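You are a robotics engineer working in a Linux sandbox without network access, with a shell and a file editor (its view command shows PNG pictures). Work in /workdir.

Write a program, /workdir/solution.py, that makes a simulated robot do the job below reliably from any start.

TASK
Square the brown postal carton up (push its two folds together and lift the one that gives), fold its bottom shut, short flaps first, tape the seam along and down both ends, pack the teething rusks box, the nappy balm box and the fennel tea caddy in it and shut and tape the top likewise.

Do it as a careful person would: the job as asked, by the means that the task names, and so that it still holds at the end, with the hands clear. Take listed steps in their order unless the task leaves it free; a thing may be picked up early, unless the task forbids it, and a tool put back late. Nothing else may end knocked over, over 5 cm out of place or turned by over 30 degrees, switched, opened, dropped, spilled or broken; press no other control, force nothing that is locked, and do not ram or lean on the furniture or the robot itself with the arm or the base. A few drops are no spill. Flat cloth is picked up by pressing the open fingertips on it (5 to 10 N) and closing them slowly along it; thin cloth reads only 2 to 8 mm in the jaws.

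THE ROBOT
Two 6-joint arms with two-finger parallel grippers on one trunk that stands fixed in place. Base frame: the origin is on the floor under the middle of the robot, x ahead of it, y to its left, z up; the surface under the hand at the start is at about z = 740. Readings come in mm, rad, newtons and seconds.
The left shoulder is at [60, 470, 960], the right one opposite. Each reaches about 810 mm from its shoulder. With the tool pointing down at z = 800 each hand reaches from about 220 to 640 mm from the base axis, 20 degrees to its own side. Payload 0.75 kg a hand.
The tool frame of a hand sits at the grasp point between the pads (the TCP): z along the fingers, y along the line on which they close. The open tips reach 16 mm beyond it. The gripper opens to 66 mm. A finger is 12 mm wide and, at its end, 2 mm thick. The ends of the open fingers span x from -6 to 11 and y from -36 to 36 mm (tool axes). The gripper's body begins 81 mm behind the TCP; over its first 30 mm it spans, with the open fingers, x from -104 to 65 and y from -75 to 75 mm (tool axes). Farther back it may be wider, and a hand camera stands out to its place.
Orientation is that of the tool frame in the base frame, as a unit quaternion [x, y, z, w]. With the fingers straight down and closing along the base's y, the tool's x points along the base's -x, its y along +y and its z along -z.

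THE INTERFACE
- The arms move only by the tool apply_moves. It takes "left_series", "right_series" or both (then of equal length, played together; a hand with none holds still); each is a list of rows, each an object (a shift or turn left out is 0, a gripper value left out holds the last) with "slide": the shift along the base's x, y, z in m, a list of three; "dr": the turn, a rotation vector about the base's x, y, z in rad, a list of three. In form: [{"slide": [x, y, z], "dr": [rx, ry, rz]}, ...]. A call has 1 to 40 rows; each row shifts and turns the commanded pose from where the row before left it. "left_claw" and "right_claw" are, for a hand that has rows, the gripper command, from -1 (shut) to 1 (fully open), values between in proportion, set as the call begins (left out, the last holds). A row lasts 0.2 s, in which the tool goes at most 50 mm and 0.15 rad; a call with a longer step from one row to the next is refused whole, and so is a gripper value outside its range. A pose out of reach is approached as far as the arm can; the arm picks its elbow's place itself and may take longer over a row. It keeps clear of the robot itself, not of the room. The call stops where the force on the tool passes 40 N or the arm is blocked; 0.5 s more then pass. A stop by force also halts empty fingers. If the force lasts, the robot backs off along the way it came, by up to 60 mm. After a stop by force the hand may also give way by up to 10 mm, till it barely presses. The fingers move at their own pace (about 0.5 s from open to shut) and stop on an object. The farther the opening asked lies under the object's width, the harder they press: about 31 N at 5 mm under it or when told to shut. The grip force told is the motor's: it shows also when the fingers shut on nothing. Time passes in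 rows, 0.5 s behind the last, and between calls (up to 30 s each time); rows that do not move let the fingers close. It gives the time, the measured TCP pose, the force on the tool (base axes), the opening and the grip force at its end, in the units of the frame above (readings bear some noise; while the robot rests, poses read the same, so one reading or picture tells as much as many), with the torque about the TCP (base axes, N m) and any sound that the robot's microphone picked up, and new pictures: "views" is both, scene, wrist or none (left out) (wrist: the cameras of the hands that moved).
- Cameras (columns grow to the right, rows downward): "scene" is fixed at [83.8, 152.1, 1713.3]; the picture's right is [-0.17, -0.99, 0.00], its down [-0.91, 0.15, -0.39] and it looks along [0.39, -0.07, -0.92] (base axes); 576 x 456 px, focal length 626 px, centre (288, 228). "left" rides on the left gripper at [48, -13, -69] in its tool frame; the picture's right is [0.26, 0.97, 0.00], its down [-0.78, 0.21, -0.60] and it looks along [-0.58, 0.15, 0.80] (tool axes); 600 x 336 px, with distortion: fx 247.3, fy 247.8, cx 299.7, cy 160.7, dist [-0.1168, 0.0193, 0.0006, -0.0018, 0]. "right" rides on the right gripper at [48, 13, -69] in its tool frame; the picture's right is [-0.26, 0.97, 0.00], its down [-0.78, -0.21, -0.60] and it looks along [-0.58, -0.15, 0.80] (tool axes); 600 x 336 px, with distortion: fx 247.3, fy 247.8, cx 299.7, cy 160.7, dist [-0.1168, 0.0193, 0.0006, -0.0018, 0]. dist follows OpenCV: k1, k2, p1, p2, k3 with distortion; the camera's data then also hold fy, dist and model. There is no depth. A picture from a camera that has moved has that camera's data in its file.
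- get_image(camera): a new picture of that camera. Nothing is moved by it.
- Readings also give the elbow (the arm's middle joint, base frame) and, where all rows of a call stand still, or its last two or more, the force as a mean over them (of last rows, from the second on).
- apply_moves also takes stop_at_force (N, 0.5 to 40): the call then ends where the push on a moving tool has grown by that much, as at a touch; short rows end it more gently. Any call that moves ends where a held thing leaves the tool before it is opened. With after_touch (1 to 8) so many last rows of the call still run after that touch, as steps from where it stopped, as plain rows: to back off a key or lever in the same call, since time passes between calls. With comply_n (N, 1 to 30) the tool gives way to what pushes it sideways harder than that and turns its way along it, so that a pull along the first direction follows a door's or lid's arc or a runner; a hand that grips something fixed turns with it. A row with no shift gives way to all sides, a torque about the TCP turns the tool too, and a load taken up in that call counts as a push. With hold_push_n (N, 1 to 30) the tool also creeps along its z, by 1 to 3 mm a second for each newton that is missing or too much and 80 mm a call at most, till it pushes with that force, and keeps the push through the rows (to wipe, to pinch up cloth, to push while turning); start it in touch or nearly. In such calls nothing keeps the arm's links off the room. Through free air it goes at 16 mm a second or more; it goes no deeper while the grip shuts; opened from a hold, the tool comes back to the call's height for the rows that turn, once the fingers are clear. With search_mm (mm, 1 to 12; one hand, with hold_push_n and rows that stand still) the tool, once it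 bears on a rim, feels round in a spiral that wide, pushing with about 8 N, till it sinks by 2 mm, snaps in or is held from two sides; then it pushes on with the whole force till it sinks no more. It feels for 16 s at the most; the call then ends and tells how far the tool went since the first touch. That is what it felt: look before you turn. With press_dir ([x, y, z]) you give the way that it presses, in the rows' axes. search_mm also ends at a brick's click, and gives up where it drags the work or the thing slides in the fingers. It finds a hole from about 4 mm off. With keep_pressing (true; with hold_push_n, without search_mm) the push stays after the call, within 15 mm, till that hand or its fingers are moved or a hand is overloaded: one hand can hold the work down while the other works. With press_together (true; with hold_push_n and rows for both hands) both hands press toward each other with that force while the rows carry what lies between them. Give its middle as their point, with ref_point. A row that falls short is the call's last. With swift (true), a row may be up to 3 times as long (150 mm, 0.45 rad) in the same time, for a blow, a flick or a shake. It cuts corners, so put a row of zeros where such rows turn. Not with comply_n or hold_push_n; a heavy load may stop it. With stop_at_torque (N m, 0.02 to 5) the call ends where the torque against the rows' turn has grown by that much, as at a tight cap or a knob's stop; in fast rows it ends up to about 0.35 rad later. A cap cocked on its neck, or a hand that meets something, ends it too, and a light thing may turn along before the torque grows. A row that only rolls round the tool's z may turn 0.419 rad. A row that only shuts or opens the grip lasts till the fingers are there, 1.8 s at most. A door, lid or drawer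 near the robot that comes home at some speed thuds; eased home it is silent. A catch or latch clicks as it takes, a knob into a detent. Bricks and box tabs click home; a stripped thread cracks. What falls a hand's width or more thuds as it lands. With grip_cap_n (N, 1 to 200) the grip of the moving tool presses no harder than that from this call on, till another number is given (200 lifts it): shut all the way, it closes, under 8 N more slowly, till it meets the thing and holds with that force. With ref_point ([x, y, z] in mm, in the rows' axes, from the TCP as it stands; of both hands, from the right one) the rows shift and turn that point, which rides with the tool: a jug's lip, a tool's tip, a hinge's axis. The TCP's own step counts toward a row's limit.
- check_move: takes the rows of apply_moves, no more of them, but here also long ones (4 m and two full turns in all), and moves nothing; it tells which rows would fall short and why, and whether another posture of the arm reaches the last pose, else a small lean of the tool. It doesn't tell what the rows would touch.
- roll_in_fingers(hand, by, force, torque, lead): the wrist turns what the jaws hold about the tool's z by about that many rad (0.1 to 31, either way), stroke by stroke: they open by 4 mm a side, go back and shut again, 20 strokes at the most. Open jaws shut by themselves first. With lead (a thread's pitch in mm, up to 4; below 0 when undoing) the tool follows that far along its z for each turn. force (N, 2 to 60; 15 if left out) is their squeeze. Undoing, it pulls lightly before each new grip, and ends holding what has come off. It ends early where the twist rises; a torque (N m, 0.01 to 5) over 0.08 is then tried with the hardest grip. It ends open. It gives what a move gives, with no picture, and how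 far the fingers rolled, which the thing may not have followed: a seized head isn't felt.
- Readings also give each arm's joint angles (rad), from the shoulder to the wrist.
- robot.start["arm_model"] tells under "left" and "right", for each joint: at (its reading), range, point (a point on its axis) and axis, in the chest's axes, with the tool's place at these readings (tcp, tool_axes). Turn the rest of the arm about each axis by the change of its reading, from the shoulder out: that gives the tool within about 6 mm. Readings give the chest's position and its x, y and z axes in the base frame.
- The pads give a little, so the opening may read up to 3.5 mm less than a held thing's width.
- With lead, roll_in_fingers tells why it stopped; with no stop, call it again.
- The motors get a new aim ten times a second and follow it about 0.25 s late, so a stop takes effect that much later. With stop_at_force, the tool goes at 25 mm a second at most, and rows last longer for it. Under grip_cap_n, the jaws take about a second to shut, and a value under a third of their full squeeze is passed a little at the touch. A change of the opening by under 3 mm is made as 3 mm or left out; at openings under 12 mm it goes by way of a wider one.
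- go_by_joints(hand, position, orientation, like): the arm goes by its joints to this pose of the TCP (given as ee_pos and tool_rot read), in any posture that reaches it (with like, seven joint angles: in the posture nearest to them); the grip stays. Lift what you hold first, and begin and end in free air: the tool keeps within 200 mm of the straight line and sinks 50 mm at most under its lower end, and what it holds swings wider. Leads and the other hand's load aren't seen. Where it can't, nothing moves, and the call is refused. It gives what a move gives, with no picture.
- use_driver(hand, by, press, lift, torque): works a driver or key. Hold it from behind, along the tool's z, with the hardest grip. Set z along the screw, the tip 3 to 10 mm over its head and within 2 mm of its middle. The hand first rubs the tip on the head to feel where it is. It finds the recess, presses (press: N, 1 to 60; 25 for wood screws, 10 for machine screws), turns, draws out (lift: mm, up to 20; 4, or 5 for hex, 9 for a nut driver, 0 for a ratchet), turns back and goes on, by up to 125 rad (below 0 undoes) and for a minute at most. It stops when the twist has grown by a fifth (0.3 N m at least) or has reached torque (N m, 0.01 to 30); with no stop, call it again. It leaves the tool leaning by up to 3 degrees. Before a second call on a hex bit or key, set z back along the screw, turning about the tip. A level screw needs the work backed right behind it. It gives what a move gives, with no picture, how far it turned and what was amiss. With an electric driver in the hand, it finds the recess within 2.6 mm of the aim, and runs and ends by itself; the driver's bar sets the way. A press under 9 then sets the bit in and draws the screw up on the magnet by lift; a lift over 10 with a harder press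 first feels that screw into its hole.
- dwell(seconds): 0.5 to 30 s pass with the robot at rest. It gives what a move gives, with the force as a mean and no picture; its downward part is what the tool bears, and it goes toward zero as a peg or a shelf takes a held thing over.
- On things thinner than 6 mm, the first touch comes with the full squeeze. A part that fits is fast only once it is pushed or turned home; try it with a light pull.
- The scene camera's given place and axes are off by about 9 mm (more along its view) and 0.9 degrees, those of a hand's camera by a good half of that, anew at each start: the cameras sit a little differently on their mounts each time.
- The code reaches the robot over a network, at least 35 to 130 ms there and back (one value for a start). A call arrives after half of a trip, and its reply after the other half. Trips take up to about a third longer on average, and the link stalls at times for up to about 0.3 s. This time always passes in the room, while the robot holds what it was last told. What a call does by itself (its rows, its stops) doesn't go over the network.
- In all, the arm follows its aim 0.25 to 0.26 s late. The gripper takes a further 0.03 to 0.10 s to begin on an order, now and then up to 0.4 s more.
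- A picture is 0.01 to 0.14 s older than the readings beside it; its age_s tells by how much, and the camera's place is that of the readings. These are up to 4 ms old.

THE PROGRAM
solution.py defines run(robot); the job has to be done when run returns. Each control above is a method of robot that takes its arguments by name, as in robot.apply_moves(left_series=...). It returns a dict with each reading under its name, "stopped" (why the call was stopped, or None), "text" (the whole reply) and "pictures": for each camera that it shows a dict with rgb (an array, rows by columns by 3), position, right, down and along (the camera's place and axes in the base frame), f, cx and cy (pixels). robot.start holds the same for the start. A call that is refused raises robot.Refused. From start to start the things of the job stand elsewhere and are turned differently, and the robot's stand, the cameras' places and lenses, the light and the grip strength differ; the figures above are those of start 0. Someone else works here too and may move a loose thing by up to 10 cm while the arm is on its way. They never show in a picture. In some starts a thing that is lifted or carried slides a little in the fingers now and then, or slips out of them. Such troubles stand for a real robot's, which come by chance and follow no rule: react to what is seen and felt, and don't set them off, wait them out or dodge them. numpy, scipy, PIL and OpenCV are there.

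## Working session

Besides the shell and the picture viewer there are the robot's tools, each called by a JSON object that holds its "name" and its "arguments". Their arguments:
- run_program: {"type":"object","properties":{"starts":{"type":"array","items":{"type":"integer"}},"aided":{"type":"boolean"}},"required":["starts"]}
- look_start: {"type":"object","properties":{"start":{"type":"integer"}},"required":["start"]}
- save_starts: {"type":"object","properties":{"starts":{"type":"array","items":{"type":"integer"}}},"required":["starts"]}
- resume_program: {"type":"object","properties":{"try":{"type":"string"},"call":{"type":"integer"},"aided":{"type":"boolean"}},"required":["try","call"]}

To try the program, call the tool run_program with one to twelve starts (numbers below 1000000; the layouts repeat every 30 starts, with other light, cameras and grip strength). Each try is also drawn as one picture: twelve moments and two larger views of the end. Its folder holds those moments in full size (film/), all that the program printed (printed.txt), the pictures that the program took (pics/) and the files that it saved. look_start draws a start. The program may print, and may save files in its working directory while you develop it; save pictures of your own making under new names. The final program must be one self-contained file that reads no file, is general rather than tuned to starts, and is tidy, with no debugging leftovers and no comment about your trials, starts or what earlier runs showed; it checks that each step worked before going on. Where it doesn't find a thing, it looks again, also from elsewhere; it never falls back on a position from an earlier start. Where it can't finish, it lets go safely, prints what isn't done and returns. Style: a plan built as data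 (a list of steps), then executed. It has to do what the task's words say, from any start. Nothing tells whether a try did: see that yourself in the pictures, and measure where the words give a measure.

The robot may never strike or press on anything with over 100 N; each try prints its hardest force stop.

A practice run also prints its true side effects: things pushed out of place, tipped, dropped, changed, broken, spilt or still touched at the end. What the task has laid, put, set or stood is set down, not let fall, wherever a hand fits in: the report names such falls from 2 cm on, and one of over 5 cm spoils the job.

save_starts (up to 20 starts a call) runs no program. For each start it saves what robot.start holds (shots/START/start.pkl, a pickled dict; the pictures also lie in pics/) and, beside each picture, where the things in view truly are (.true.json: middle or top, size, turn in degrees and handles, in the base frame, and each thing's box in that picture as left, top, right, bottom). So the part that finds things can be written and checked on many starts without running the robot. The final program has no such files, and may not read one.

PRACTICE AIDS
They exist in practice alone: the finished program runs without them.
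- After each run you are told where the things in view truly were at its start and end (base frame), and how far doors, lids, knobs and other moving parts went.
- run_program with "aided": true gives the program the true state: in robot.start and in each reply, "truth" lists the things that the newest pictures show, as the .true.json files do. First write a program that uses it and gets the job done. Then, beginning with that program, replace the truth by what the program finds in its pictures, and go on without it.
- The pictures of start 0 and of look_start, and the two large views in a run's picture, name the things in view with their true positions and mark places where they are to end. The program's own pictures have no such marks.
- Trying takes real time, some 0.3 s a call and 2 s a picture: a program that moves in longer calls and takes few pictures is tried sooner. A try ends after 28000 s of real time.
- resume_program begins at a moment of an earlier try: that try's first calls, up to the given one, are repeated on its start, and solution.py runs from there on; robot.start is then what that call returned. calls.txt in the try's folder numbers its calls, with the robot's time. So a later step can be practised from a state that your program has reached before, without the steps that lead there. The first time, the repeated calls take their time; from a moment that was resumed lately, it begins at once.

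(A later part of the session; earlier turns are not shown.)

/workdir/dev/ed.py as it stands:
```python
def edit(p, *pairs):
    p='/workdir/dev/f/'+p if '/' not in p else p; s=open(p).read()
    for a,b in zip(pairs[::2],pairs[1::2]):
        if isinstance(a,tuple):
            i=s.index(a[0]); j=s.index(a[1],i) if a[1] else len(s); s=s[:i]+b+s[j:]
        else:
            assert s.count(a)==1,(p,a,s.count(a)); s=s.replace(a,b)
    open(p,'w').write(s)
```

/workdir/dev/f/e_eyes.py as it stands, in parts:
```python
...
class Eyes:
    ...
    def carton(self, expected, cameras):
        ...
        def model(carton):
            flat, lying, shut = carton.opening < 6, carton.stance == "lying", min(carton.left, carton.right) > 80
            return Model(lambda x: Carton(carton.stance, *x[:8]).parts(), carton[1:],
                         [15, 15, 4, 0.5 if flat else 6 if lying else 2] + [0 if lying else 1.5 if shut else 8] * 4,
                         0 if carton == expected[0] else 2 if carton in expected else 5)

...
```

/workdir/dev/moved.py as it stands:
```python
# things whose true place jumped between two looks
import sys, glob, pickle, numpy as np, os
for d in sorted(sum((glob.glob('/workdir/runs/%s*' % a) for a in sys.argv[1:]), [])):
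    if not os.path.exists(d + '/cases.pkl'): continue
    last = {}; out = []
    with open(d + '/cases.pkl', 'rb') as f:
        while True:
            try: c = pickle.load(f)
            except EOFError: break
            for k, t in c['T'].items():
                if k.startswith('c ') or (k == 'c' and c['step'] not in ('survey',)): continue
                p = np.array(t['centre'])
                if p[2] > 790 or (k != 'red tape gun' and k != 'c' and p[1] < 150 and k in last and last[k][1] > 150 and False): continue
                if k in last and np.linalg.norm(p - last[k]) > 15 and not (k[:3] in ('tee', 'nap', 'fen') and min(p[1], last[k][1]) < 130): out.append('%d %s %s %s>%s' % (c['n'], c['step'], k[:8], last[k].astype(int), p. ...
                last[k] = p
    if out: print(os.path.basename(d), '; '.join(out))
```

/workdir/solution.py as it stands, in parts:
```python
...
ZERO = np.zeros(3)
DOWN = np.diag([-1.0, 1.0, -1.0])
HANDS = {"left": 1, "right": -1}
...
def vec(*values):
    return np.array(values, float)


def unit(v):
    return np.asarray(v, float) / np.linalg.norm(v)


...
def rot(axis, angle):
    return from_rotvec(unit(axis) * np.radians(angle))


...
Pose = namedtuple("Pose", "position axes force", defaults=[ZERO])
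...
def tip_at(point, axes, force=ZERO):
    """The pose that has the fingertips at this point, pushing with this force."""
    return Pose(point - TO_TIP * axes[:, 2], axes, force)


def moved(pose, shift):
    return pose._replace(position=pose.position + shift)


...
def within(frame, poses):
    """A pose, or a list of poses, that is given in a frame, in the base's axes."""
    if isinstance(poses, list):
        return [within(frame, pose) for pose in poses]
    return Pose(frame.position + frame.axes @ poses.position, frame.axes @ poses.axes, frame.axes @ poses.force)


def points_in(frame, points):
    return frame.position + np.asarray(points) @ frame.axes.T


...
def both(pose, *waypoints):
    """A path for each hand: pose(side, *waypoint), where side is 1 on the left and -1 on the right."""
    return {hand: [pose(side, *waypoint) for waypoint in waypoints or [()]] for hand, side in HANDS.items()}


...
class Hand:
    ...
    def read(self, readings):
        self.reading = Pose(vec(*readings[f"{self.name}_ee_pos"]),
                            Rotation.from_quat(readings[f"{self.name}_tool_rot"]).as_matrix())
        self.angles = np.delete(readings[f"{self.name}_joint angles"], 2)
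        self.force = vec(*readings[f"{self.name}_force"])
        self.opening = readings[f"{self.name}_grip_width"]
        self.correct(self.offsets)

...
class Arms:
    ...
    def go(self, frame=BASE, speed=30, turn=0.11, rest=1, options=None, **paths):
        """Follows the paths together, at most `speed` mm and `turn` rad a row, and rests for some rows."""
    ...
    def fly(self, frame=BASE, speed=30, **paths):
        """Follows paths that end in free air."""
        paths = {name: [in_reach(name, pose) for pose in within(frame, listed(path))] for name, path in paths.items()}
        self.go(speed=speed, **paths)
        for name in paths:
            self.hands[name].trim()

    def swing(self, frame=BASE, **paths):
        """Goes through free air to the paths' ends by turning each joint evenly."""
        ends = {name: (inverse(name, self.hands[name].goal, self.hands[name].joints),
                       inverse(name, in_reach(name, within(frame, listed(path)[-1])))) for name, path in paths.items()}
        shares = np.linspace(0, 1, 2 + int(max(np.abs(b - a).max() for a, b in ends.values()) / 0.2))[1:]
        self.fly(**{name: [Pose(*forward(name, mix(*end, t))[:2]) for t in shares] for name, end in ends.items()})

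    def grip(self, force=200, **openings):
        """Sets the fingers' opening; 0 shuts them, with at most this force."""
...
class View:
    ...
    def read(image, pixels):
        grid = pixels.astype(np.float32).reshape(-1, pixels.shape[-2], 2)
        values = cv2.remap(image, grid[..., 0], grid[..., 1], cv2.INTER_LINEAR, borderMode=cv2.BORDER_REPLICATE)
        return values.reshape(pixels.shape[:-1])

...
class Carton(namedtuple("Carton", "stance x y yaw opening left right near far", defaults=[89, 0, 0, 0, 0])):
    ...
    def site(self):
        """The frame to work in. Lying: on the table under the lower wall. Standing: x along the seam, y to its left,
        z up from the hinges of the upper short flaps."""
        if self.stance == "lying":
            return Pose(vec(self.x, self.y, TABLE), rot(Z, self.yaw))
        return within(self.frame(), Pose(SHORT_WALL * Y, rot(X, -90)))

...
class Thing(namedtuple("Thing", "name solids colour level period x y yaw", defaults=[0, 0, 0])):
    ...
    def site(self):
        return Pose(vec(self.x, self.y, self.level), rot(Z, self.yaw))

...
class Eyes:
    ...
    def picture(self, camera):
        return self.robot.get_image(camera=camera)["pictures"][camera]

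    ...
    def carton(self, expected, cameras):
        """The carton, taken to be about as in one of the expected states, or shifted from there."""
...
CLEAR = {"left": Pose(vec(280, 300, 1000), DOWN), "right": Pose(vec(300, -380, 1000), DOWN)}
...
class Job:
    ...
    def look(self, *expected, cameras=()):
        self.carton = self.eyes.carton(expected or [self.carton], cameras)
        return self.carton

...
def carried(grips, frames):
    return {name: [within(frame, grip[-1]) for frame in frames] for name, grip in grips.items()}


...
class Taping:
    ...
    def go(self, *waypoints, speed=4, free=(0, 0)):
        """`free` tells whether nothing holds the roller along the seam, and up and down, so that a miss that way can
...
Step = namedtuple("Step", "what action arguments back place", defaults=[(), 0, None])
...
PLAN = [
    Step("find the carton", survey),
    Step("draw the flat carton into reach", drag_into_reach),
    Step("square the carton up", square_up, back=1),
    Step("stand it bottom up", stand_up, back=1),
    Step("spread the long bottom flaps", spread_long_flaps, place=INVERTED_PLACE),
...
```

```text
truly, at the start (base frame, mm): brown postal carton middle [368.0, 42.0, 742.0], turned -70.0 degrees; teething rusks box middle [489.0, 304.0, 779.0], turned -82.0 degrees; brown postal carton inside top [326.0, 27.0, 828.0], turned -70.0 degrees; nappy balm box middle [316.0, 279.0, 761.0], turned -78.0 degrees; fennel tea caddy middle [403.0, 291.0, 780.0], turned -82.0 degrees; brown postal carton front bottom flap middle [280.0, 10.0, 742.0], turned to 0.0 degrees (shut 90.0, open 0.0); brown postal carton left wall middle [357.0, 75.0, 749.0], turned to 2.0 degrees (shut 90.0, open 0.0); brown postal carton left bottom flap middle [272.0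, 45.0, 749.0], turned to 0.0 degrees (shut 90.0, open 0.0); brown postal carton back wall middle [425.0, -118.0, 752.0], turned to 178.0 degrees (shut 90.0, open 0.0); brown postal carton back bottom flap middle [337.0, -150.0, 752.0], turned to 0.0 degrees (shut 90.0, open 0.0); brown postal carton front top flap middle [457.0, 73.0, 742.0], turned to 0.0 degrees (shut 90.0, open 0.0); brown postal carton left top flap middle [441.0, 105.0, 749.0], turned to 0.0 degrees (shut 90.0, open 0.0); brown postal carton back top flap middle [514.0, -87.0, 752.0], turned to 0.0 degrees (shut 90.0, open 0.0); cream goods tray middle [405.0, 292.0, 747.0], turned -82.0 degrees; red tape gun middle [507.0, -360.0, 769.0], turned -16.0 degrees
truly, at the end (base frame, mm): brown postal carton middle [361.0, 16.0, 792.0], turned 12.0 degrees; cream goods tray middle [405.0, 292.0, 747.0], turned -82.0 degrees; brown postal carton back wall middle [399.0, -154.0, 792.0], turned to 90.6 degrees (shut 90.0, open 0.0); brown postal carton back top flap middle [390.0, -112.0, 843.0], turned to 89.9 degrees (shut 90.0, open 0.0); brown postal carton left top flap middle [303.0, -85.0, 839.0], turned to 90.0 degrees (shut 90.0, open 0.0); red tape gun middle [516.0, -359.0, 769.0], turned -15.0 degrees; brown postal carton left wall middle [261.0, -95.0, 792.0], turned to 89.4 degrees (shut 90.0, open 0.0); brown postal carton front top flap middle [370.0, -27.0, 843.0], turned to 90.3 degrees (shut 90.0, open 0.0); brown postal carton right top flap middle [457.0, -53.0, 835.0], turned to 95.8 degrees (shut 90.0, open 0.0); brown postal carton right wall middle [499.0, -43.0, 792.0], turned to 89.4 degrees (shut 90.0, open 0.0)
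truly, parts that move: brown postal carton front bottom flap turns from 90 (shut) to 0 (open) degrees: 0 at the start, -31.6 to 90.9 on the way, 90.1 at the end; brown postal carton left wall turns from 90 (shut) to 0 (open) degrees: 2 at the start, 2 to 133.9 on the way, 89.4 at the end; brown postal carton left bottom flap turns from 90 (shut) to 0 (open) degrees: 0 at the start, -0.8 to 156.5 on the way, 89.8 at the end; brown postal carton back wall turns from 90 (shut) to 0 (open) degrees: 178 at the start, 46.1 to 178 on the way, 90.6 at the end; brown postal carton back bottom flap turns from 90 (shut) to 0 (open) degrees: 0 at the start, -32.7 to 90.8 on the way, 90 at the end; brown postal carton front top flap turns from 90 (shut) to 0 (open) degrees: 0 at the start, -51.5 to 90.3 on the way, 90.3 at the end; brown postal carton left top flap turns from 90 (shut) to 0 (open) degrees: 0 at the start, -0.1 to 93.8 on the way, 90 at the end; brown postal carton back top flap turns from 90 (shut) to 0 (open) degrees: 0 at the start, -51.6 to 90.5 on the way, 89.9 at the end
The carton is packed and taped.

start 116: the program ran to its end; ended at 1089 s after 569 calls; force stops 0; side effects: none; picture: runs/096_start116/film.png
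truly, at the start (base frame, mm): brown postal carton middle [410.0, 45.0, 742.0], turned -90.0 degrees; teething rusks box middle [520.0, 290.0, 779.0], turned -90.0 degrees; brown postal carton inside top [365.0, 45.0, 828.0], turned -90.0 degrees; nappy balm box middle [345.0, 290.0, 761.0], turned -86.0 degrees; fennel tea caddy middle [433.0, 290.0, 780.0], turned -90.0 degrees; brown postal carton back bottom flap middle [316.0, -125.0, 752.0], turned to 0.0 degrees (shut 90.0, open 0.0); brown postal carton back wall middle [410.0, -125.0, 752.0], turned to 178.0 degrees (shut 90.0, open 0.0); brown postal carton front bottom flap middle [316.0, 45.0, 742.0], turned to 0.0 degrees (shut 90.0, open 0.0); brown postal carton left bottom flap middle [320.0, 80.0, 749.0], turned to 0.0 degrees (shut 90.0, open 0.0); brown postal carton left wall middle [410.0, 80.0, 749.0], turned to 2.0 degrees (shut 90.0, open 0.0); brown postal carton back top flap middle [504.0, -125.0, 752.0], turned to 0.0 degrees (shut 90.0, open 0.0); cream goods tray middle [435.0, 290.0, 747.0], turned -90.0 degrees; brown postal carton front top flap middle [504.0, 45.0, 742.0], turned to 0.0 degrees (shut 90.0, open 0.0); brown postal carton left top flap middle [500.0, 80.0, 749.0], turned to 0.0 degrees (shut 90.0, open 0.0); red tape gun middle [435.0, -385.0, 769.0], turned 10.0 degrees
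truly, at the end (base frame, mm): brown postal carton middle [364.0, 22.0, 792.0], turned 14.0 degrees; red tape gun middle [443.0, -384.0, 769.0], turned 9.0 degrees; cream goods tray middle [435.0, 290.0, 747.0], turned -90.0 degrees; brown postal carton back top flap middle [400.0, -104.0, 843.0], turned to 90.0 degrees (shut 90.0, open 0.0); brown postal carton back wall middle [411.0, -146.0, 792.0], turned to 91.1 degrees (shut 90.0, open 0.0); brown postal carton left top flap middle [311.0, -81.0, 839.0], turned to 90.0 degrees (shut 90.0, open 0.0); brown postal carton left wall middle [270.0, -92.0, 792.0], turned to 88.9 degrees (shut 90.0, open 0.0); brown postal carton front top flap middle [375.0, -20.0, 843.0], turned to 90.3 degrees (shut 90.0, open 0.0); brown postal carton right top flap middle [464.0, -43.0, 835.0], turned to 95.7 degrees (shut 90.0, open 0.0)
truly, parts that move: brown postal carton back bottom flap turns from 90 (shut) to 0 (open) degrees: 0 at the start, -32.5 to 90.6 on the way, 90.1 at the end; brown postal carton back wall turns from 90 (shut) to 0 (open) degrees: 178 at the start, 48.7 to 178 on the way, 91.1 at the end; brown postal carton front bottom flap turns from 90 (shut) to 0 (open) degrees: 0 at the start, -32.9 to 90.7 on the way, 90.1 at the end; brown postal carton left bottom flap turns from 90 (shut) to 0 (open) degrees: 0 at the start, 0 to 158.4 on the way, 89.8 at the end; brown postal carton left wall turns from 90 (shut) to 0 (open) degrees: 2 at the start, 2 to 131.3 on the way, 88.9 at the end; brown postal carton back top flap turns from 90 (shut) to 0 (open) degrees: 0 at the start, -50.3 to 90.5 on the way, 90 at the end; brown postal carton front top flap turns from 90 (shut) to 0 (open) degrees: 0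 at the start, -48.8 to 90.3 on the way, 90.3 at the end; brown postal carton left top flap turns from 90 (shut) to 0 (open) degrees: 0 at the start, 0 to 93.7 on the way, 90 at the end
The carton is packed and taped.

start 117: the program ran to its end; ended at 1104 s after 572 calls; force stops 0; side effects: none; picture: runs/096_start117/film.png
truly, at the start (base frame, mm): brown postal carton middle [410.0, 45.0, 742.0], turned -90.0 degrees; teething rusks box middle [520.0, 290.0, 779.0], turned -90.0 degrees; brown postal carton inside top [365.0, 45.0, 828.0], turned -90.0 degrees; nappy balm box middle [345.0, 290.0, 761.0], turned -86.0 degrees; fennel tea caddy middle [433.0, 290.0, 780.0], turned -90.0 degrees; brown postal carton back bottom flap middle [316.0, -125.0, 752.0], turned to 0.0 degrees (shut 90.0, open 0.0); brown postal carton front bottom flap middle [316.0, 45.0, 742.0], turned to 0.0 degrees (shut 90.0, open 0.0); brown postal carton back wall middle [410.0, -125.0, 752.0], turned to 178.0 degrees (shut 90.0, open 0.0); brown postal carton left bottom flap middle [320.0, 80.0, 749.0], turned to 0.0 degrees (shut 90.0, open 0.0); brown postal carton left wall middle [410.0, 80.0, 749.0], turned to 2.0 degrees (shut 90.0, open 0.0); brown postal carton back top flap middle [504.0, -125.0, 752.0], turned to 0.0 degrees (shut 90.0, open 0.0); brown postal carton front top flap middle [504.0, 45.0, 742.0], turned to 0.0 degrees (shut 90.0, open 0.0); brown postal carton left top flap middle [500.0, 80.0, 749.0], turned to 0.0 degrees (shut 90.0, open 0.0); cream goods tray middle [435.0, 290.0, 747.0], turned -90.0 degrees; red tape gun middle [435.0, -385.0, 769.0], turned 10.0 degrees
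truly, at the end (base frame, mm): brown postal carton middle [368.0, 16.0, 792.0], turned 13.0 degrees; red tape gun middle [451.0, -383.0, 769.0], turned 10.0 degrees; cream goods tray middle [435.0, 290.0, 747.0], turned -90.0 degrees; brown postal carton back wall middle [413.0, -152.0, 792.0], turned to 92.1 degrees (shut 90.0, open 0.0); brown postal carton back top flap middle [403.0, -110.0, 843.0], turned to 89.9 degrees (shut 90.0, open 0.0); brown postal carton left top flap middle [314.0, -84.0, 839.0], turned to 90.0 degrees (shut 90.0, open 0.0); brown postal carton left wall middle [272.0, -95.0, 792.0], turned to 87.9 degrees (shut 90.0, open 0.0); brown postal carton front top flap middle [378.0, -26.0, 843.0], turned to 90.3 degrees (shut 90.0, open 0.0); brown postal carton right top flap middle [468.0, -52.0, 836.0], turned to 94.3 degrees (shut 90.0, open 0.0); brown postal carton right wall middle [509.0, -41.0, 792.0], turned to 87.9 degrees (shut 90.0, open 0.0)
truly, parts that move: brown postal carton back bottom flap turns from 90 (shut) to 0 (open) degrees: 0 at the start, -32.8 to 90.4 on the way, 90.1 at the end; brown postal carton front bottom flap turns from 90 (shut) to 0 (open) degrees: 0 at the start, -31.7 to 90.4 on the way, 90.1 at the end; brown postal carton back wall turns from 90 (shut) to 0 (open) degrees: 178 at the start, 45 to 178 on the way, 92.1 at the end; brown postal carton left bottom flap turns from 90 (shut) to 0 (open) degrees: 0 at the start, -0.4 to 156.4 on the way, 89.8 at the end; brown postal carton left wall turns from 90 (shut) to 0 (open) degrees: 2 at the start, 2 to 135 on the way, 87.9 at the end; brown postal carton back top flap turns from 90 (shut) to 0 (open) degrees: 0 at the start, -50.6 to 90.4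 on the way, 89.9 at the end; brown postal carton front top flap turns from 90 (shut) to 0 (open) degrees: 0 at the start, -55.5 to 90.3 on the way, 90.3 at the end; brown postal carton left top flap turns from 90 (shut) to 0 (open) degrees: 0 at the start, 0 to 93.8 on the way, 90 at the end
The carton is packed and taped.

start 118: the program ran to its end; ended at 1069 s after 565 calls; force stops 0; side effects: none; picture: runs/096_start118/film.png
truly, at the start (base frame, mm): brown postal carton middle [410.0, 45.0, 742.0], turned -90.0 degrees; teething rusks box middle [520.0, 290.0, 779.0], turned -90.0 degrees; brown postal carton inside top [365.0, 45.0, 828.0], turned -90.0 degrees; nappy balm box middle [345.0, 290.0, 761.0], turned -86.0 degrees; fennel tea caddy middle [433.0, 290.0, 780.0], turned -90.0 degrees; brown postal carton front bottom flap middle [316.0, 45.0, 742.0], turned to 0.0 degrees (shut 90.0, open 0.0); brown postal carton left bottom flap middle [320.0, 80.0, 749.0], turned to 0.0 degrees (shut 90.0, open 0.0); brown postal carton back bottom flap middle [316.0, -125.0, 752.0], turned to 0.0 degrees (shut 90.0, open 0.0); brown postal carton left wall middle [410.0, 80.0, 749.0], turned to 2.0 degrees (shut 90.0, open 0.0); brown postal carton back wall middle [410.0, -125.0, 752.0], turned to 178.0 degrees (shut 90.0, open 0.0); cream goods tray middle [435.0, 290.0, 747.0], turned -90.0 degrees; brown postal carton left top flap middle [500.0, 80.0, 749.0], turned to 0.0 degrees (shut 90.0, open 0.0); brown postal carton front top flap middle [504.0, 45.0, 742.0], turned to 0.0 degrees (shut 90.0, open 0.0); brown postal carton back top flap middle [504.0, -125.0, 752.0], turned to 0.0 degrees (shut 90.0, open 0.0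)
truly, at the end (base frame, mm): brown postal carton middle [364.0, 13.0, 792.0], turned 13.0 degrees; red tape gun middle [449.0, -381.0, 769.0], turned 10.0 degrees; cream goods tray middle [435.0, 290.0, 747.0], turned -90.0 degrees; brown postal carton back wall middle [408.0, -155.0, 792.0], turned to 92.2 degrees (shut 90.0, open 0.0); brown postal carton back top flap middle [399.0, -113.0, 843.0], turned to 90.0 degrees (shut 90.0, open 0.0); brown postal carton left top flap middle [309.0, -86.0, 839.0], turned to 90.0 degrees (shut 90.0, open 0.0); brown postal carton left wall middle [267.0, -97.0, 792.0], turned to 87.8 degrees (shut 90.0, open 0.0); brown postal carton front top flap middle [374.0, -29.0, 843.0], turned to 90.3 degrees (shut 90.0, open 0.0); brown postal carton right top flap middle [464.0, -55.0, 834.0], turned to 96.9 degrees (shut 90.0, open 0.0); brown postal carton right wall middle [505.0, -44.0, 792.0], turned to 87.8 degrees (shut 90.0, open 0.0)
truly, parts that move: brown postal carton front bottom flap turns from 90 (shut) to 0 (open) degrees: 0 at the start, -31.3 to 90.4 on the way, 90 at the end; brown postal carton left bottom flap turns from 90 (shut) to 0 (open) degrees: 0 at the start, -2.3 to 155.8 on the way, 89.8 at the end; brown postal carton back bottom flap turns from 90 (shut) to 0 (open) degrees: 0 at the start, -33.1 to 90.4 on the way, 90.1 at the end; brown postal carton left wall turns from 90 (shut) to 0 (open) degrees: 2 at the start, 2 to 135 on the way, 87.8 at the end; brown postal carton back wall turns from 90 (shut) to 0 (open) degrees: 178 at the start, 45 to 178 on the way, 92.2 at the end; brown postal carton left top flap turns from 90 (shut) to 0 (open) degrees: 0 at the start, -1.5 to 91.7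 on the way, 90 at the end; brown postal carton front top flap turns from 90 (shut) to 0 (open) degrees: 0 at the start, -57.8 to 90.3 on the way, 90.3 at the end; brown postal carton back top flap turns from 90 (shut) to 0 (open) degrees: 0 at the start, -51.6 to 90.4 on the way, 90 at the end
The carton is packed and taped.

start 119: the program ran to its end; ended at 1113 s after 579 calls; force stops 0; side effects: none; picture: runs/096_start119/film.png
truly, at the start (base frame, mm): brown postal carton middle [410.0, 45.0, 742.0], turned -90.0 degrees; teething rusks box middle [520.0, 290.0, 779.0], turned -90.0 degrees; brown postal carton inside top [365.0, 45.0, 828.0], turned -90.0 degrees; nappy balm box middle [345.0, 290.0, 761.0], turned -86.0 degrees; fennel tea caddy middle [433.0, 290.0, 780.0], turned -90.0 degrees; brown postal carton front bottom flap middle [316.0, 45.0, 742.0], turned to 0.0 degrees (shut 90.0, open 0.0); brown postal carton left bottom flap middle [320.0, 80.0, 749.0], turned to 0.0 degrees (shut 90.0, open 0.0); brown postal carton left wall middle [410.0, 80.0, 749.0], turned to 2.0 degrees (shut 90.0, open 0.0); brown postal carton back bottom flap middle [316.0, -125.0, 752.0], turned to 0.0 degrees (shut 90.0, open 0.0); brown postal carton back wall middle [410.0, -125.0, 752.0], turned to 178.0 degrees (shut 90.0, open 0.0); brown postal carton left top flap middle [500.0, 80.0, 749.0], turned to 0.0 degrees (shut 90.0, open 0.0); brown postal carton front top flap middle [504.0, 45.0, 742.0], turned to 0.0 degrees (shut 90.0, open 0.0); cream goods tray middle [435.0, 290.0, 747.0], turned -90.0 degrees; brown postal carton back top flap middle [504.0, -125.0, 752.0], turned to 0.0 degrees (shut 90.0, open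 0.0); red tape gun middle [435.0, -385.0, 769.0], turned 10.0 degrees
truly, at the end (base frame, mm): brown postal carton middle [365.0, 16.0, 792.0], turned 13.0 degrees; red tape gun middle [444.0, -382.0, 769.0], turned 10.0 degrees; cream goods tray middle [435.0, 290.0, 747.0], turned -90.0 degrees; brown postal carton back wall middle [409.0, -152.0, 792.0], turned to 91.5 degrees (shut 90.0, open 0.0); brown postal carton back top flap middle [399.0, -110.0, 843.0], turned to 90.0 degrees (shut 90.0, open 0.0); brown postal carton left top flap middle [310.0, -85.0, 839.0], turned to 90.0 degrees (shut 90.0, open 0.0); brown postal carton left wall middle [268.0, -96.0, 792.0], turned to 88.5 degrees (shut 90.0, open 0.0); brown postal carton front top flap middle [375.0, -26.0, 843.0], turned to 90.3 degrees (shut 90.0, open 0.0); brown postal carton right top flap middle [464.0, -50.0, 835.0], turned to 96.1 degrees (shut 90.0, open 0.0); brown postal carton right wall middle [506.0, -40.0, 792.0], turned to 88.5 degrees (shut 90.0, open 0.0)
truly, parts that move: brown postal carton front bottom flap turns from 90 (shut) to 0 (open) degrees: 0 at the start, -30.7 to 90.5 on the way, 90.1 at the end; brown postal carton left bottom flap turns from 90 (shut) to 0 (open) degrees: 0 at the start, 0 to 157.2 on the way, 89.8 at the end; brown postal carton left wall turns from 90 (shut) to 0 (open) degrees: 2 at the start, 2 to 135 on the way, 88.5 at the end; brown postal carton back bottom flap turns from 90 (shut) to 0 (open) degrees: 0 at the start, -32.7 to 90.6 on the way, 90.1 at the end; brown postal carton back wall turns from 90 (shut) to 0 (open) degrees: 178 at the start, 45 to 178 on the way, 91.5 at the end; brown postal carton left top flap turns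 from 90 (shut) to 0 (open) degrees: 0 at the start, 0 to 94.6 on the way, 90 at the end; brown postal carton front top flap turns from 90 (shut) to 0 (open) degrees: 0 at the start, -55 to 90.3 on the way, 90.3 at the end; brown postal carton back top flap turns from 90 (shut) to 0 (open) degrees: 0 at the start, -51 to 90.5 on the way, 90 at the end
The carton is packed and taped.

start 120: the program ran to its end; ended at 1131 s after 582 calls; force stops 0; side effects: none; picture: runs/096_start120/film.png
truly, at the start (base frame, mm): brown postal carton middle [447.0, 34.0, 742.0], turned -96.0 degrees; teething rusks box middle [491.0, 326.0, 779.0], turned -80.0 degrees; brown postal carton inside top [403.0, 39.0, 828.0], turned -96.0 degrees; nappy balm box middle [319.0, 297.0, 761.0], turned -76.0 degrees; fennel tea caddy middle [405.0, 312.0, 780.0], turned -80.0 degrees; brown postal carton back bottom flap middle [337.0, -125.0, 752.0], turned to 0.0 degrees (shut 90.0, open 0.0); brown postal carton back wall middle [430.0, -135.0, 752.0], turned to 178.0 degrees (shut 90.0, open 0.0); brown postal carton front bottom flap middle [354.0, 44.0, 742.0], turned to 0.0 degrees (shut 90.0, open 0.0); brown postal carton left bottom flap middle [361.0, 78.0, 749.0], turned to 0.0 degrees (shut 90.0, open 0.0); cream goods tray middle [407.0, 312.0, 747.0], turned -80.0 degrees; brown postal carton left wall middle [451.0, 69.0, 749.0], turned to 2.0 degrees (shut 90.0, open 0.0); brown postal carton back top flap middle [524.0, -144.0, 752.0], turned to 0.0 degrees (shut 90.0, open 0.0); brown postal carton front top flap middle [541.0, 25.0, 742.0], turned to 0.0 degrees (shut 90.0, open 0.0); brown postal carton left top flap middle [540.0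, 61.0, 749.0], turned to 0.0 degrees (shut 90.0, open 0.0); red tape gun middle [412.0, -336.0, 769.0], turned 5.0 degrees
truly, at the end (base frame, mm): brown postal carton middle [364.0, 18.0, 792.0], turned 13.0 degrees; red tape gun middle [421.0, -334.0, 769.0], turned 5.0 degrees; cream goods tray middle [407.0, 312.0, 747.0], turned -80.0 degrees; brown postal carton back wall middle [408.0, -150.0, 792.0], turned to 92.2 degrees (shut 90.0, open 0.0); brown postal carton back top flap middle [399.0, -108.0, 843.0], turned to 90.0 degrees (shut 90.0, open 0.0); brown postal carton left top flap middle [309.0, -82.0, 839.0], turned to 90.0 degrees (shut 90.0, open 0.0); brown postal carton left wall middle [267.0, -93.0, 792.0], turned to 87.8 degrees (shut 90.0, open 0.0); brown postal carton front top flap middle [374.0, -24.0, 843.0], turned to 90.3 degrees (shut 90.0, open 0.0); brown postal carton right top flap middle [464.0, -50.0, 835.0], turned to 96.0 degrees (shut 90.0, open 0.0); brown postal carton right wall middle [505.0, -39.0, 792.0], turned to 87.8 degrees (shut 90.0, open 0.0)
truly, parts that move: brown postal carton back bottom flap turns from 90 (shut) to 0 (open) degrees: 0 at the start, -32.4 to 90.4 on the way, 90.1 at the end; brown postal carton back wall turns from 90 (shut) to 0 (open) degrees: 178 at the start, 48.7 to 178 on the way, 92.2 at the end; brown postal carton front bottom flap turns from 90 (shut) to 0 (open) degrees: 0 at the start, -31.9 to 90.4 on the way, 90 at the end; brown postal carton left bottom flap turns from 90 (shut) to 0 (open) degrees: 0 at the start, -0.1 to 157 on the way, 89.8 at the end; brown postal carton left wall turns from 90 (shut) to 0 (open) degrees: 2 at the start, 2 to 131.3 on the way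, 87.8 at the end; brown postal carton back top flap turns from 90 (shut) to 0 (open) degrees: 0 at the start, -51.7 to 90.4 on the way, 90 at the end; brown postal carton front top flap turns from 90 (shut) to 0 (open) degrees: 0 at the start, -49 to 90.3 on the way, 90.3 at the end; brown postal carton left top flap turns from 90 (shut) to 0 (open) degrees: 0 at the start, -0.1 to 93.8 on the way, 90 at the end
The carton is packed and taped.
```

```bash
cd /workdir; cp -r dev/f dev/f_096; dev/LS 096; python3 dev/moved.py 096; tail -8 runs/096_start107/log.txt; ls runs/096_start107 runs/096_start107/film
```

```text
## 096_start103
2 square_up: 63 STOP stopped in row 2 (right hand): the held thing left the tool; the commanded pose is now the
2 square_up: 68 STOP stopped in row 14 (right hand): the held thing left the tool; the commanded pose is now th
END
## 096_start104
2 square_up: 67 STOP stopped in row 9 (right hand): the held thing left the tool; the commanded pose is now the
END
## 096_start105
2 square_up: 67 STOP stopped in row 11 (right hand): the held thing left the tool; the commanded pose is now th
END
## 096_start106
2 square_up: 68 STOP stopped in row 8 (right hand): the held thing left the tool; the commanded pose is now the
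END
## 096_start107
2 square_up: 69 STOP stopped in row 9 (right hand): the held thing left the tool; the commanded pose is now the
9 tape_seam: !! joints right [87 -114 1046] [84 -26 154 175 32 -60] [84 -25 154 175 33 -60]
9 tape_seam: !! joints right [86 -114 1034] [83 -23 155 172 37 -57] [84 -23 156 175 36 -60]
13 pack: 343 STOP stopped in row 4 (left hand): the held thing left the tool; the commanded pose is now the
13 pack: TROUBLE stopped in row 4 (left hand): the held thing left the tool; the commanded pose is now the measured one
END
## 096_start108
2 square_up: 71 STOP stopped in row 12 (right hand): the held thing left the tool; the commanded pose is now th
END
## 096_start109
END
## 096_start116
2 square_up: 67 STOP stopped in row 8 (right hand): the held thing left the tool; the commanded pose is now the
END
## 096_start117
END
## 096_start118
END
## 096_start119
END
## 096_start120
2 square_up: 72 STOP stopped in row 9 (right hand): the held thing left the tool; the commanded pose is now the
END
595 T [-165 60 45] > [-180 -1 43] p49 e [4 3 6] M0.3 w23 D209 snap
599 T [-100 85 60] (0, 0) > [-105 -194 77] p61 e [0 0 3] M0.1 w22 D301
606 carton 1 upright [387 -67 13 88 90 90 90 95] err [-2.4 -4.2 -0.2] [-1 -1 0 2 -3] 0.3s
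607 COLOUR tape [52 48 49 47 49 47 47 46 46 47 46 46 44 44 44 44 44 45 43 44 45 43 45]
===== 21 tidy_gun call 607 t1142
610 tape gun [513 -387 6] err [0.5 -7.8 -1.1]
===== 22 stand_clear call 610 t1146
===== END
runs/096_start107:
calls.txt
cases.pkl
film
film.png
log.txt
moves.txt
pics
printed.txt
solution.py
steps.pkl

runs/096_start107/film:
00_0s.png
01_271s.png
02_509s.png
03_700s.png
04_808s.png
05_995s.png
06_1015s.png
07_1054s.png
08_1071s.png
09_1095s.png
10_1142s.png
11_1153s.png
```

View /workdir/runs/096_start107/film.png

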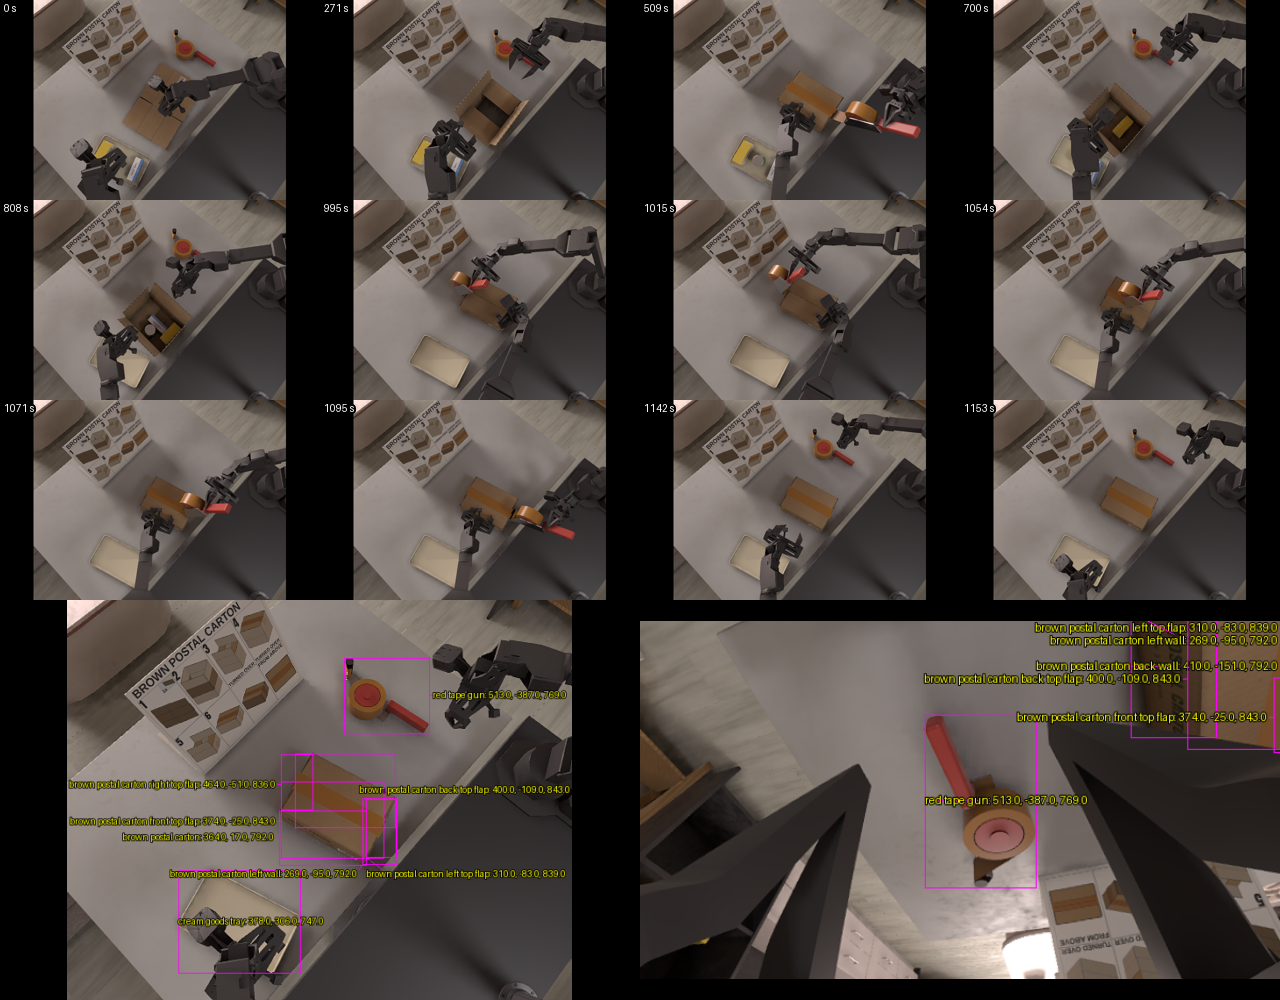

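```bash
cd /workdir && dev/B from=096_start107:22 dump=0 && cat >> solution.py <<'EOF'

def peek(job):
    a = job.arms
    c = job.carton.site()
    def cam_pose(eye, target, up=Z):
        along = unit(target - eye); right = unit(np.cross(along, up)); down = np.cross(along, right)
        return np.c_[right, down, along], eye
    def shoot(name, eye, target, tag):
        s = HANDS[name]
        Cm = np.c_[[0.26 * s, 0.97, 0], [-0.78, 0.21 * s, -0.6], [-0.58, 0.15 * s, 0.8]]
        Cm = Rotation.from_matrix(Cm).as_matrix()
        R, e = cam_pose(eye, target)
        axes = R @ Cm.T
        pose = Pose(e - axes @ vec(48, -13 * s, -69), axes)
        a.swing(**{name: moved(pose, 120 * Z)}); a.fly(**{name: pose})
        im = job.eyes.picture(name)['rgb']; cv2.imwrite('peek_%s.png' % tag, im[..., ::-1])
        a.fly(**{name: moved(pose, 120 * Z)})
    a.swing(**CLEAR)
    shoot('right', vec(600, -230, 900), points_in(c, [(122, 0, -50)])[0], 'far')
    a.swing(**CLEAR)
    shoot('left', vec(170, 90, 960), points_in(c, [(-122, 0, -50)])[0], 'near')
PLAN.append(Step('peek', peek))
EOF
```

```text
resume /workdir/runs/096_start107 call 610
```

{"name": "resume_program", "arguments": {"try": "runs/096_start107", "call": 610, "aided": true}}

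```text
start 107: the program ran to its end; ended at 1178 s after 12 calls; force stops 0; side effects: none; picture: runs/097_start107/film.png
truly, at the start (base frame, mm): brown postal carton middle [399.0, 21.0, 742.0], turned -79.0 degrees; teething rusks box middle [460.0, 330.0, 779.0], turned -74.0 degrees; brown postal carton inside top [355.0, 12.0, 828.0], turned -79.0 degrees; nappy balm box middle [292.0, 281.0, 761.0], turned -70.0 degrees; fennel tea caddy middle [376.0, 306.0, 780.0], turned -74.0 degrees; brown postal carton front bottom flap middle [307.0, 3.0, 742.0], turned to 0.0 degrees (shut 90.0, open 0.0); brown postal carton left bottom flap middle [304.0, 38.0, 749.0], turned to 0.0 degrees (shut 90.0, open 0.0); brown postal carton left wall middle [392.0, 55.0, 749.0], turned to 2.0 degrees (shut 90.0, open 0.0); brown postal carton back bottom flap middle [339.0, -164.0, 752.0], turned to 0.0 degrees (shut 90.0, open 0.0); brown postal carton back wall middle [431.0, -146.0, 752.0], turned to 178.0 degrees (shut 90.0, open 0.0); brown postal carton front top flap middle [491.0, 39.0, 742.0], turned to 0.0 degrees (shut 90.0, open 0.0); brown postal carton left top flap middle [480.0, 73.0, 749.0], turned to 0.0 degrees (shut 90.0, open 0.0); brown postal carton back top flap middle [523.0, -128.0, 752.0], turned to 0.0 degrees (shut 90.0, open 0.0); cream goods tray middle [378.0, 306.0, 747.0], turned -74.0 degrees; red tape gun middle [505.0, -390.0, 769.0], turned 6.0 degrees
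truly, at the end (base frame, mm): brown postal carton middle [364.0, 17.0, 792.0], turned 13.0 degrees; brown postal carton left top flap middle [310.0, -83.0, 839.0], turned to 90.0 degrees (shut 90.0, open 0.0); brown postal carton front top flap middle [374.0, -25.0, 843.0], turned to 90.3 degrees (shut 90.0, open 0.0); brown postal carton left wall middle [269.0, -95.0, 792.0], turned to 87.7 degrees (shut 90.0, open 0.0); brown postal carton back top flap middle [400.0, -109.0, 843.0], turned to 89.9 degrees (shut 90.0, open 0.0); brown postal carton back wall middle [410.0, -151.0, 792.0], turned to 92.3 degrees (shut 90.0, open 0.0); red tape gun middle [513.0, -387.0, 769.0], turned 6.0 degrees; brown postal carton right top flap middle [464.0, -51.0, 836.0], turned to 94.6 degrees (shut 90.0, open 0.0); cream goods tray middle [378.0, 306.0, 747.0], turned -74.0 degrees
truly, parts that move: brown postal carton front bottom flap turns from 90 (shut) to 0 (open) degrees: 0 at the start, -33 to 90.4 on the way, 90 at the end; brown postal carton left bottom flap turns from 90 (shut) to 0 (open) degrees: 0 at the start, -0.4 to 156.2 on the way, 89.8 at the end; brown postal carton left wall turns from 90 (shut) to 0 (open) degrees: 2 at the start, 2 to 131.3 on the way, 87.7 at the end; brown postal carton back bottom flap turns from 90 (shut) to 0 (open) degrees: 0 at the start, -32.9 to 90.4 on the way, 90 at the end; brown postal carton back wall turns from 90 (shut) to 0 (open) degrees: 178 at the start, 48.7 to 178 on the way, 92.3 at the end; brown postal carton front top flap turns from 90 (shut) to 0 (open) degrees: 0 at the start, -49.8 to 90.3 on the way, 90.3 at the end; brown postal carton left top flap turns from 90 (shut) to 0 (open) degrees: 0 at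 the start, 0 to 95.6 on the way, 90 at the end; brown postal carton back top flap turns from 90 (shut) to 0 (open) degrees: 0 at the start, -51.3 to 90.4 on the way, 89.9 at the end
The carton is packed and taped.
```

```bash
cd /workdir && cat runs/097_start107/log.txt | tail -3; python3 -c "
import cv2,numpy as np
a=[cv2.imread('runs/097_start107/peek_%s.png'%t) for t in ('far','near')]
a=[cv2.resize(i[40:300,130:470],None,fx=2,fy=2,interpolation=cv2.INTER_CUBIC) for i in a]
cv2.imwrite('pics/a.png',np.clip(np.hstack(a)*1.4,0,255).astype('uint8'))"
```

```text
!! joints right [542 -168 866] [12 71 29 96 106 67] [13 83 27 93 107 57]
!! joints right [555 -165 982] [12 71 34 95 107 62] [13 72 27 97 106 68]
===== END
```

View /workdir/pics/a.png

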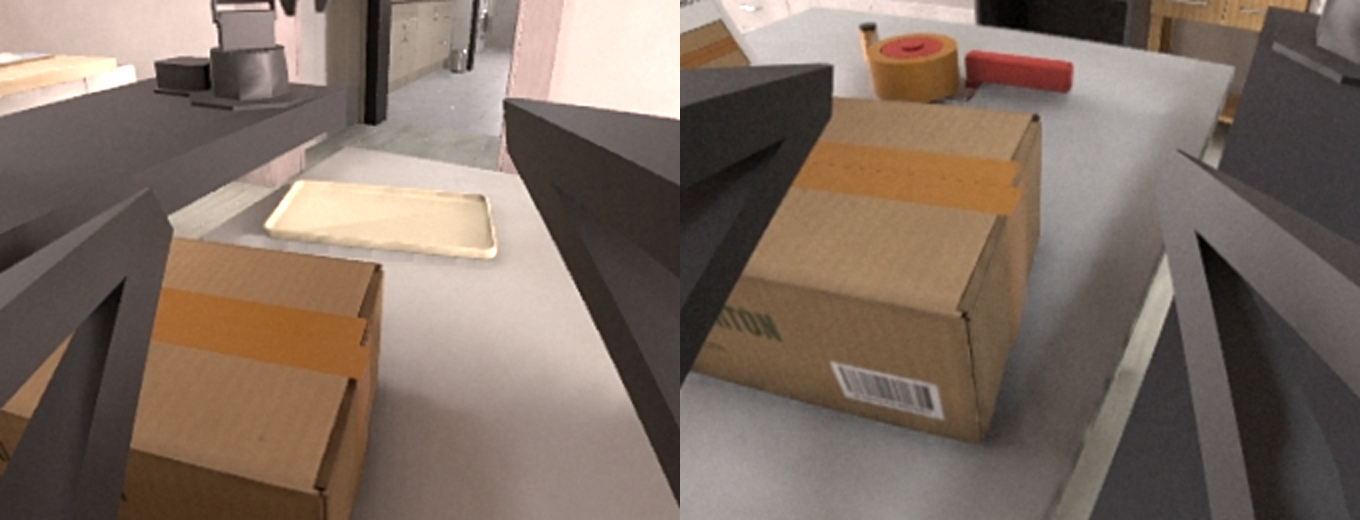

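```bash
cd /workdir && python3 - <<'EOF'
s=open('solution.py').read()
i=s.index("    a.swing(**CLEAR)\n    shoot('right'")
s=s[:i]+'''    a.swing(**CLEAR)
    a.grip(left=0, right=0)
    def poke(side, y, z): return tip_at(vec(95 * side, side * y, z), rot(X, -side * 25) @ DOWN)
    a.swing(c, **both(poke, (125, 100))); a.fly(c, 15, **both(poke, (125, -30)))
    frames = [within(c, Pose(ZERO, rot(Z, -t))) for t in range(0, 66, 5)]
    a.go(c, 6, **both(poke, (92, -30)))
    a.go(speed=8, **carried(both(poke, (92, -30)), frames))
    a.go(frames[-1], 8, **both(poke, (110, -30), (110, 150)))
    a.grip(left=66, right=66)
    a.swing(**CLEAR)
    c = frames[-1]
    shoot('right', points_in(c, [(250, -60, 70)])[0], points_in(c, [(122, 0, -50)])[0], 'far')
    a.swing(**CLEAR)
    shoot('left', points_in(c, [(-230, 60, 70)])[0], points_in(c, [(-122, 0, -50)])[0], 'near')
PLAN.append(Step('peek', peek))
'''
open('solution.py','w').write(s)
EOF
cp solution.py dev/peek_example.py
```

```text
(no output)
```

{"name": "resume_program", "arguments": {"try": "runs/096_start107", "call": 610, "aided": true}}

```text
start 107: the program ran to its end; ended at 1351 s after 112 calls; force stops 0; side effects: none; picture: runs/098_start107/film.png
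truly, at the start (base frame, mm): brown postal carton middle [399.0, 21.0, 742.0], turned -79.0 degrees; teething rusks box middle [460.0, 330.0, 779.0], turned -74.0 degrees; brown postal carton inside top [355.0, 12.0, 828.0], turned -79.0 degrees; nappy balm box middle [292.0, 281.0, 761.0], turned -70.0 degrees; fennel tea caddy middle [376.0, 306.0, 780.0], turned -74.0 degrees; brown postal carton front bottom flap middle [307.0, 3.0, 742.0], turned to 0.0 degrees (shut 90.0, open 0.0); brown postal carton left bottom flap middle [304.0, 38.0, 749.0], turned to 0.0 degrees (shut 90.0, open 0.0); brown postal carton left wall middle [392.0, 55.0, 749.0], turned to 2.0 degrees (shut 90.0, open 0.0); brown postal carton back bottom flap middle [339.0, -164.0, 752.0], turned to 0.0 degrees (shut 90.0, open 0.0); brown postal carton back wall middle [431.0, -146.0, 752.0], turned to 178.0 degrees (shut 90.0, open 0.0); brown postal carton front top flap middle [491.0, 39.0, 742.0], turned to 0.0 degrees (shut 90.0, open 0.0); brown postal carton left top flap middle [480.0, 73.0, 749.0], turned to 0.0 degrees (shut 90.0, open 0.0); brown postal carton back top flap middle [523.0, -128.0, 752.0], turned to 0.0 degrees (shut 90.0, open 0.0); cream goods tray middle [378.0, 306.0, 747.0], turned -74.0 degrees; red tape gun middle [505.0, -390.0, 769.0], turned 6.0 degrees
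truly, at the end (base frame, mm): brown postal carton middle [421.0, 26.0, 792.0], turned -15.0 degrees; brown postal carton back top flap middle [394.0, -101.0, 843.0], turned to 89.9 degrees (shut 90.0, open 0.0); brown postal carton front top flap middle [410.0, -15.0, 843.0], turned to 90.2 degrees (shut 90.0, open 0.0); brown postal carton back wall middle [383.0, -143.0, 792.0], turned to 92.3 degrees (shut 90.0, open 0.0); brown postal carton left top flap middle [327.0, -37.0, 839.0], turned to 90.0 degrees (shut 90.0, open 0.0); brown postal carton right top flap middle [478.0, -80.0, 836.0], turned to 94.0 degrees (shut 90.0, open 0.0); cream goods tray middle [378.0, 306.0, 747.0], turned -74.0 degrees; brown postal carton left wall middle [284.0, -28.0, 792.0], turned to 87.7 degrees (shut 90.0, open 0.0); red tape gun middle [513.0, -387.0, 769.0], turned 6.0 degrees; brown postal carton right wall middle [520.0, -90.0, 792.0], turned to 87.7 degrees (shut 90.0, open 0.0)
truly, parts that move: brown postal carton front bottom flap turns from 90 (shut) to 0 (open) degrees: 0 at the start, 0 to 0 on the way, 0 at the end; brown postal carton left bottom flap turns from 90 (shut) to 0 (open) degrees: 0 at the start, 0 to 0 on the way, 0 at the end; brown postal carton left wall turns from 90 (shut) to 0 (open) degrees: 2 at the start, 2 to 87.7 on the way, 87.7 at the end; brown postal carton back bottom flap turns from 90 (shut) to 0 (open) degrees: 0 at the start, 0 to 0 on the way, 0 at the end; brown postal carton back wall turns from 90 (shut) to 0 (open) degrees: 178 at the start, 92.3 to 178 on the way, 92.3 at the end; brown postal carton front top flap turns from 90 (shut) to 0 (open) degrees: 0 at the start, 0 to 90.3 on the way, 90.2 at the end;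 brown postal carton left top flap turns from 90 (shut) to 0 (open) degrees: 0 at the start, 0 to 90 on the way, 90 at the end; brown postal carton back top flap turns from 90 (shut) to 0 (open) degrees: 0 at the start, 0 to 89.9 on the way, 89.9 at the end
Trying to peek: the left hand can't reach [504.  -4. 824.].
Trying to peek: the left hand can't reach [511.   1. 824.].
Trying to peek: the left hand can't reach [514.   6. 824.].
Trying to peek: the left hand can't reach [517.  14. 824.].
Not done: peek
```

```bash
cd /workdir && cat runs/098_start107/log.txt | tail -4; python3 -c "
import cv2,numpy as np
a=[cv2.imread('runs/098_start107/peek_%s.png'%t) for t in ('far','near')]
a=[cv2.resize(i[40:300,130:470],None,fx=2,fy=2,interpolation=cv2.INTER_CUBIC) for i in a]
cv2.imwrite('pics/a.png',np.clip(np.hstack(a)*1.4,0,255).astype('uint8'))"
```

```text
716 carton 3 upright [402 -59 -15 88 90 90 90 94] err [-1. 0.9 0.1] [0 -8 -6 2 -2] 3.4s
719 carton 3 upright [402 -59 -15 88 90 90 90 94] err [-0.9 1.2 0.1] [0 -8 -6 2 -2] 3.3s
722 carton 3 upright [402 -59 -15 88 90 90 90 94] err [-0.7 1.3 0.1] [0 -8 -6 2 -2] 3.3s
===== END[ WARN:0@0.008] global loadsave.cpp:275 findDecoder imread_('runs/098_start107/peek_far.png'): can't open/read file: check file path/integrity
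[ WARN:0@0.008] global loadsave.cpp:275 findDecoder imread_('runs/098_start107/peek_near.png'): can't open/read file: check file path/integrity
Traceback (most recent call last):
  File "<string>", line 4, in <module>
    a=[cv2.resize(i[40:300,130:470],None,fx=2,fy=2,interpolation=cv2.INTER_CUBIC) for i in a]
                  ~^^^^^^^^^^^^^^^^
TypeError: 'NoneType' object is not subscriptable
```

View /workdir/pics/a.png

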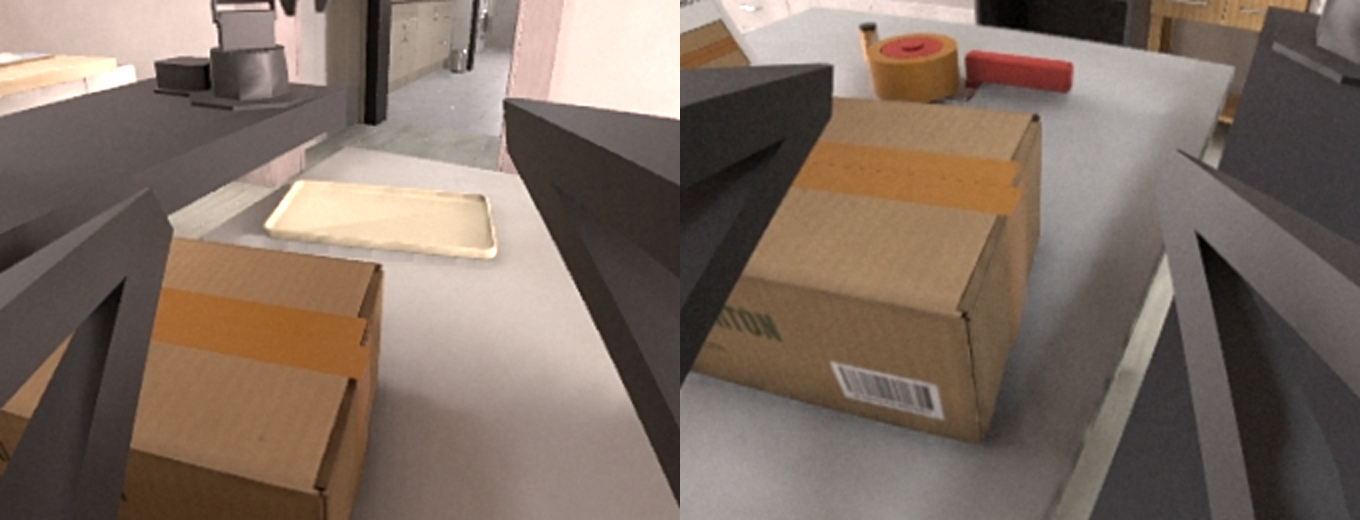

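```bash
cd /workdir && python3 - <<'EOF'
exec(open('dev/ed.py').read())
edit('e_eyes.py','[0 if lying else 1.5 if shut else 8] * 4','[0 if lying or shut else 8] * 4')
s=open('solution.py').read()
i=s.index("    a.swing(**CLEAR)\n    a.grip(left=0, right=0)\n    def poke(side, y, z)")
s=s[:i]+'''    a.swing(**CLEAR)
    a.grip(right=0)
    def poke(x, y, z): return tip_at(vec(x, y, z), rot(X, 25) @ DOWN)
    a.swing(c, right=poke(-100, -125, 100)); a.fly(c, 15, right=poke(-100, -125, -30))
    a.go(c, 8, right=[poke(-100, -90, -30), poke(-112, -50, -30), poke(-116, -10, -30), poke(-108, 25, -30), poke(-125, 10, -30), poke(-125, 10, 120)])
    a.grip(left=66, right=66)
    a.swing(**CLEAR)
    c = job.look(job.carton._replace(yaw=-30), job.carton._replace(yaw=-60)).site()
    shoot('right', points_in(c, [(220, -80, 60)])[0], points_in(c, [(122, 0, -50)])[0], 'far')
    a.swing(**CLEAR)
    shoot('left', points_in(c, [(-230, 70, 70)])[0], points_in(c, [(-122, 0, -50)])[0], 'near')
PLAN.append(Step('peek', peek))
ATTEMPTS = 1
'''
open('solution.py','w').write(s)
EOF
cp solution.py dev/peek_example.py; rm pics/a.png
```

```text
(no output)
```

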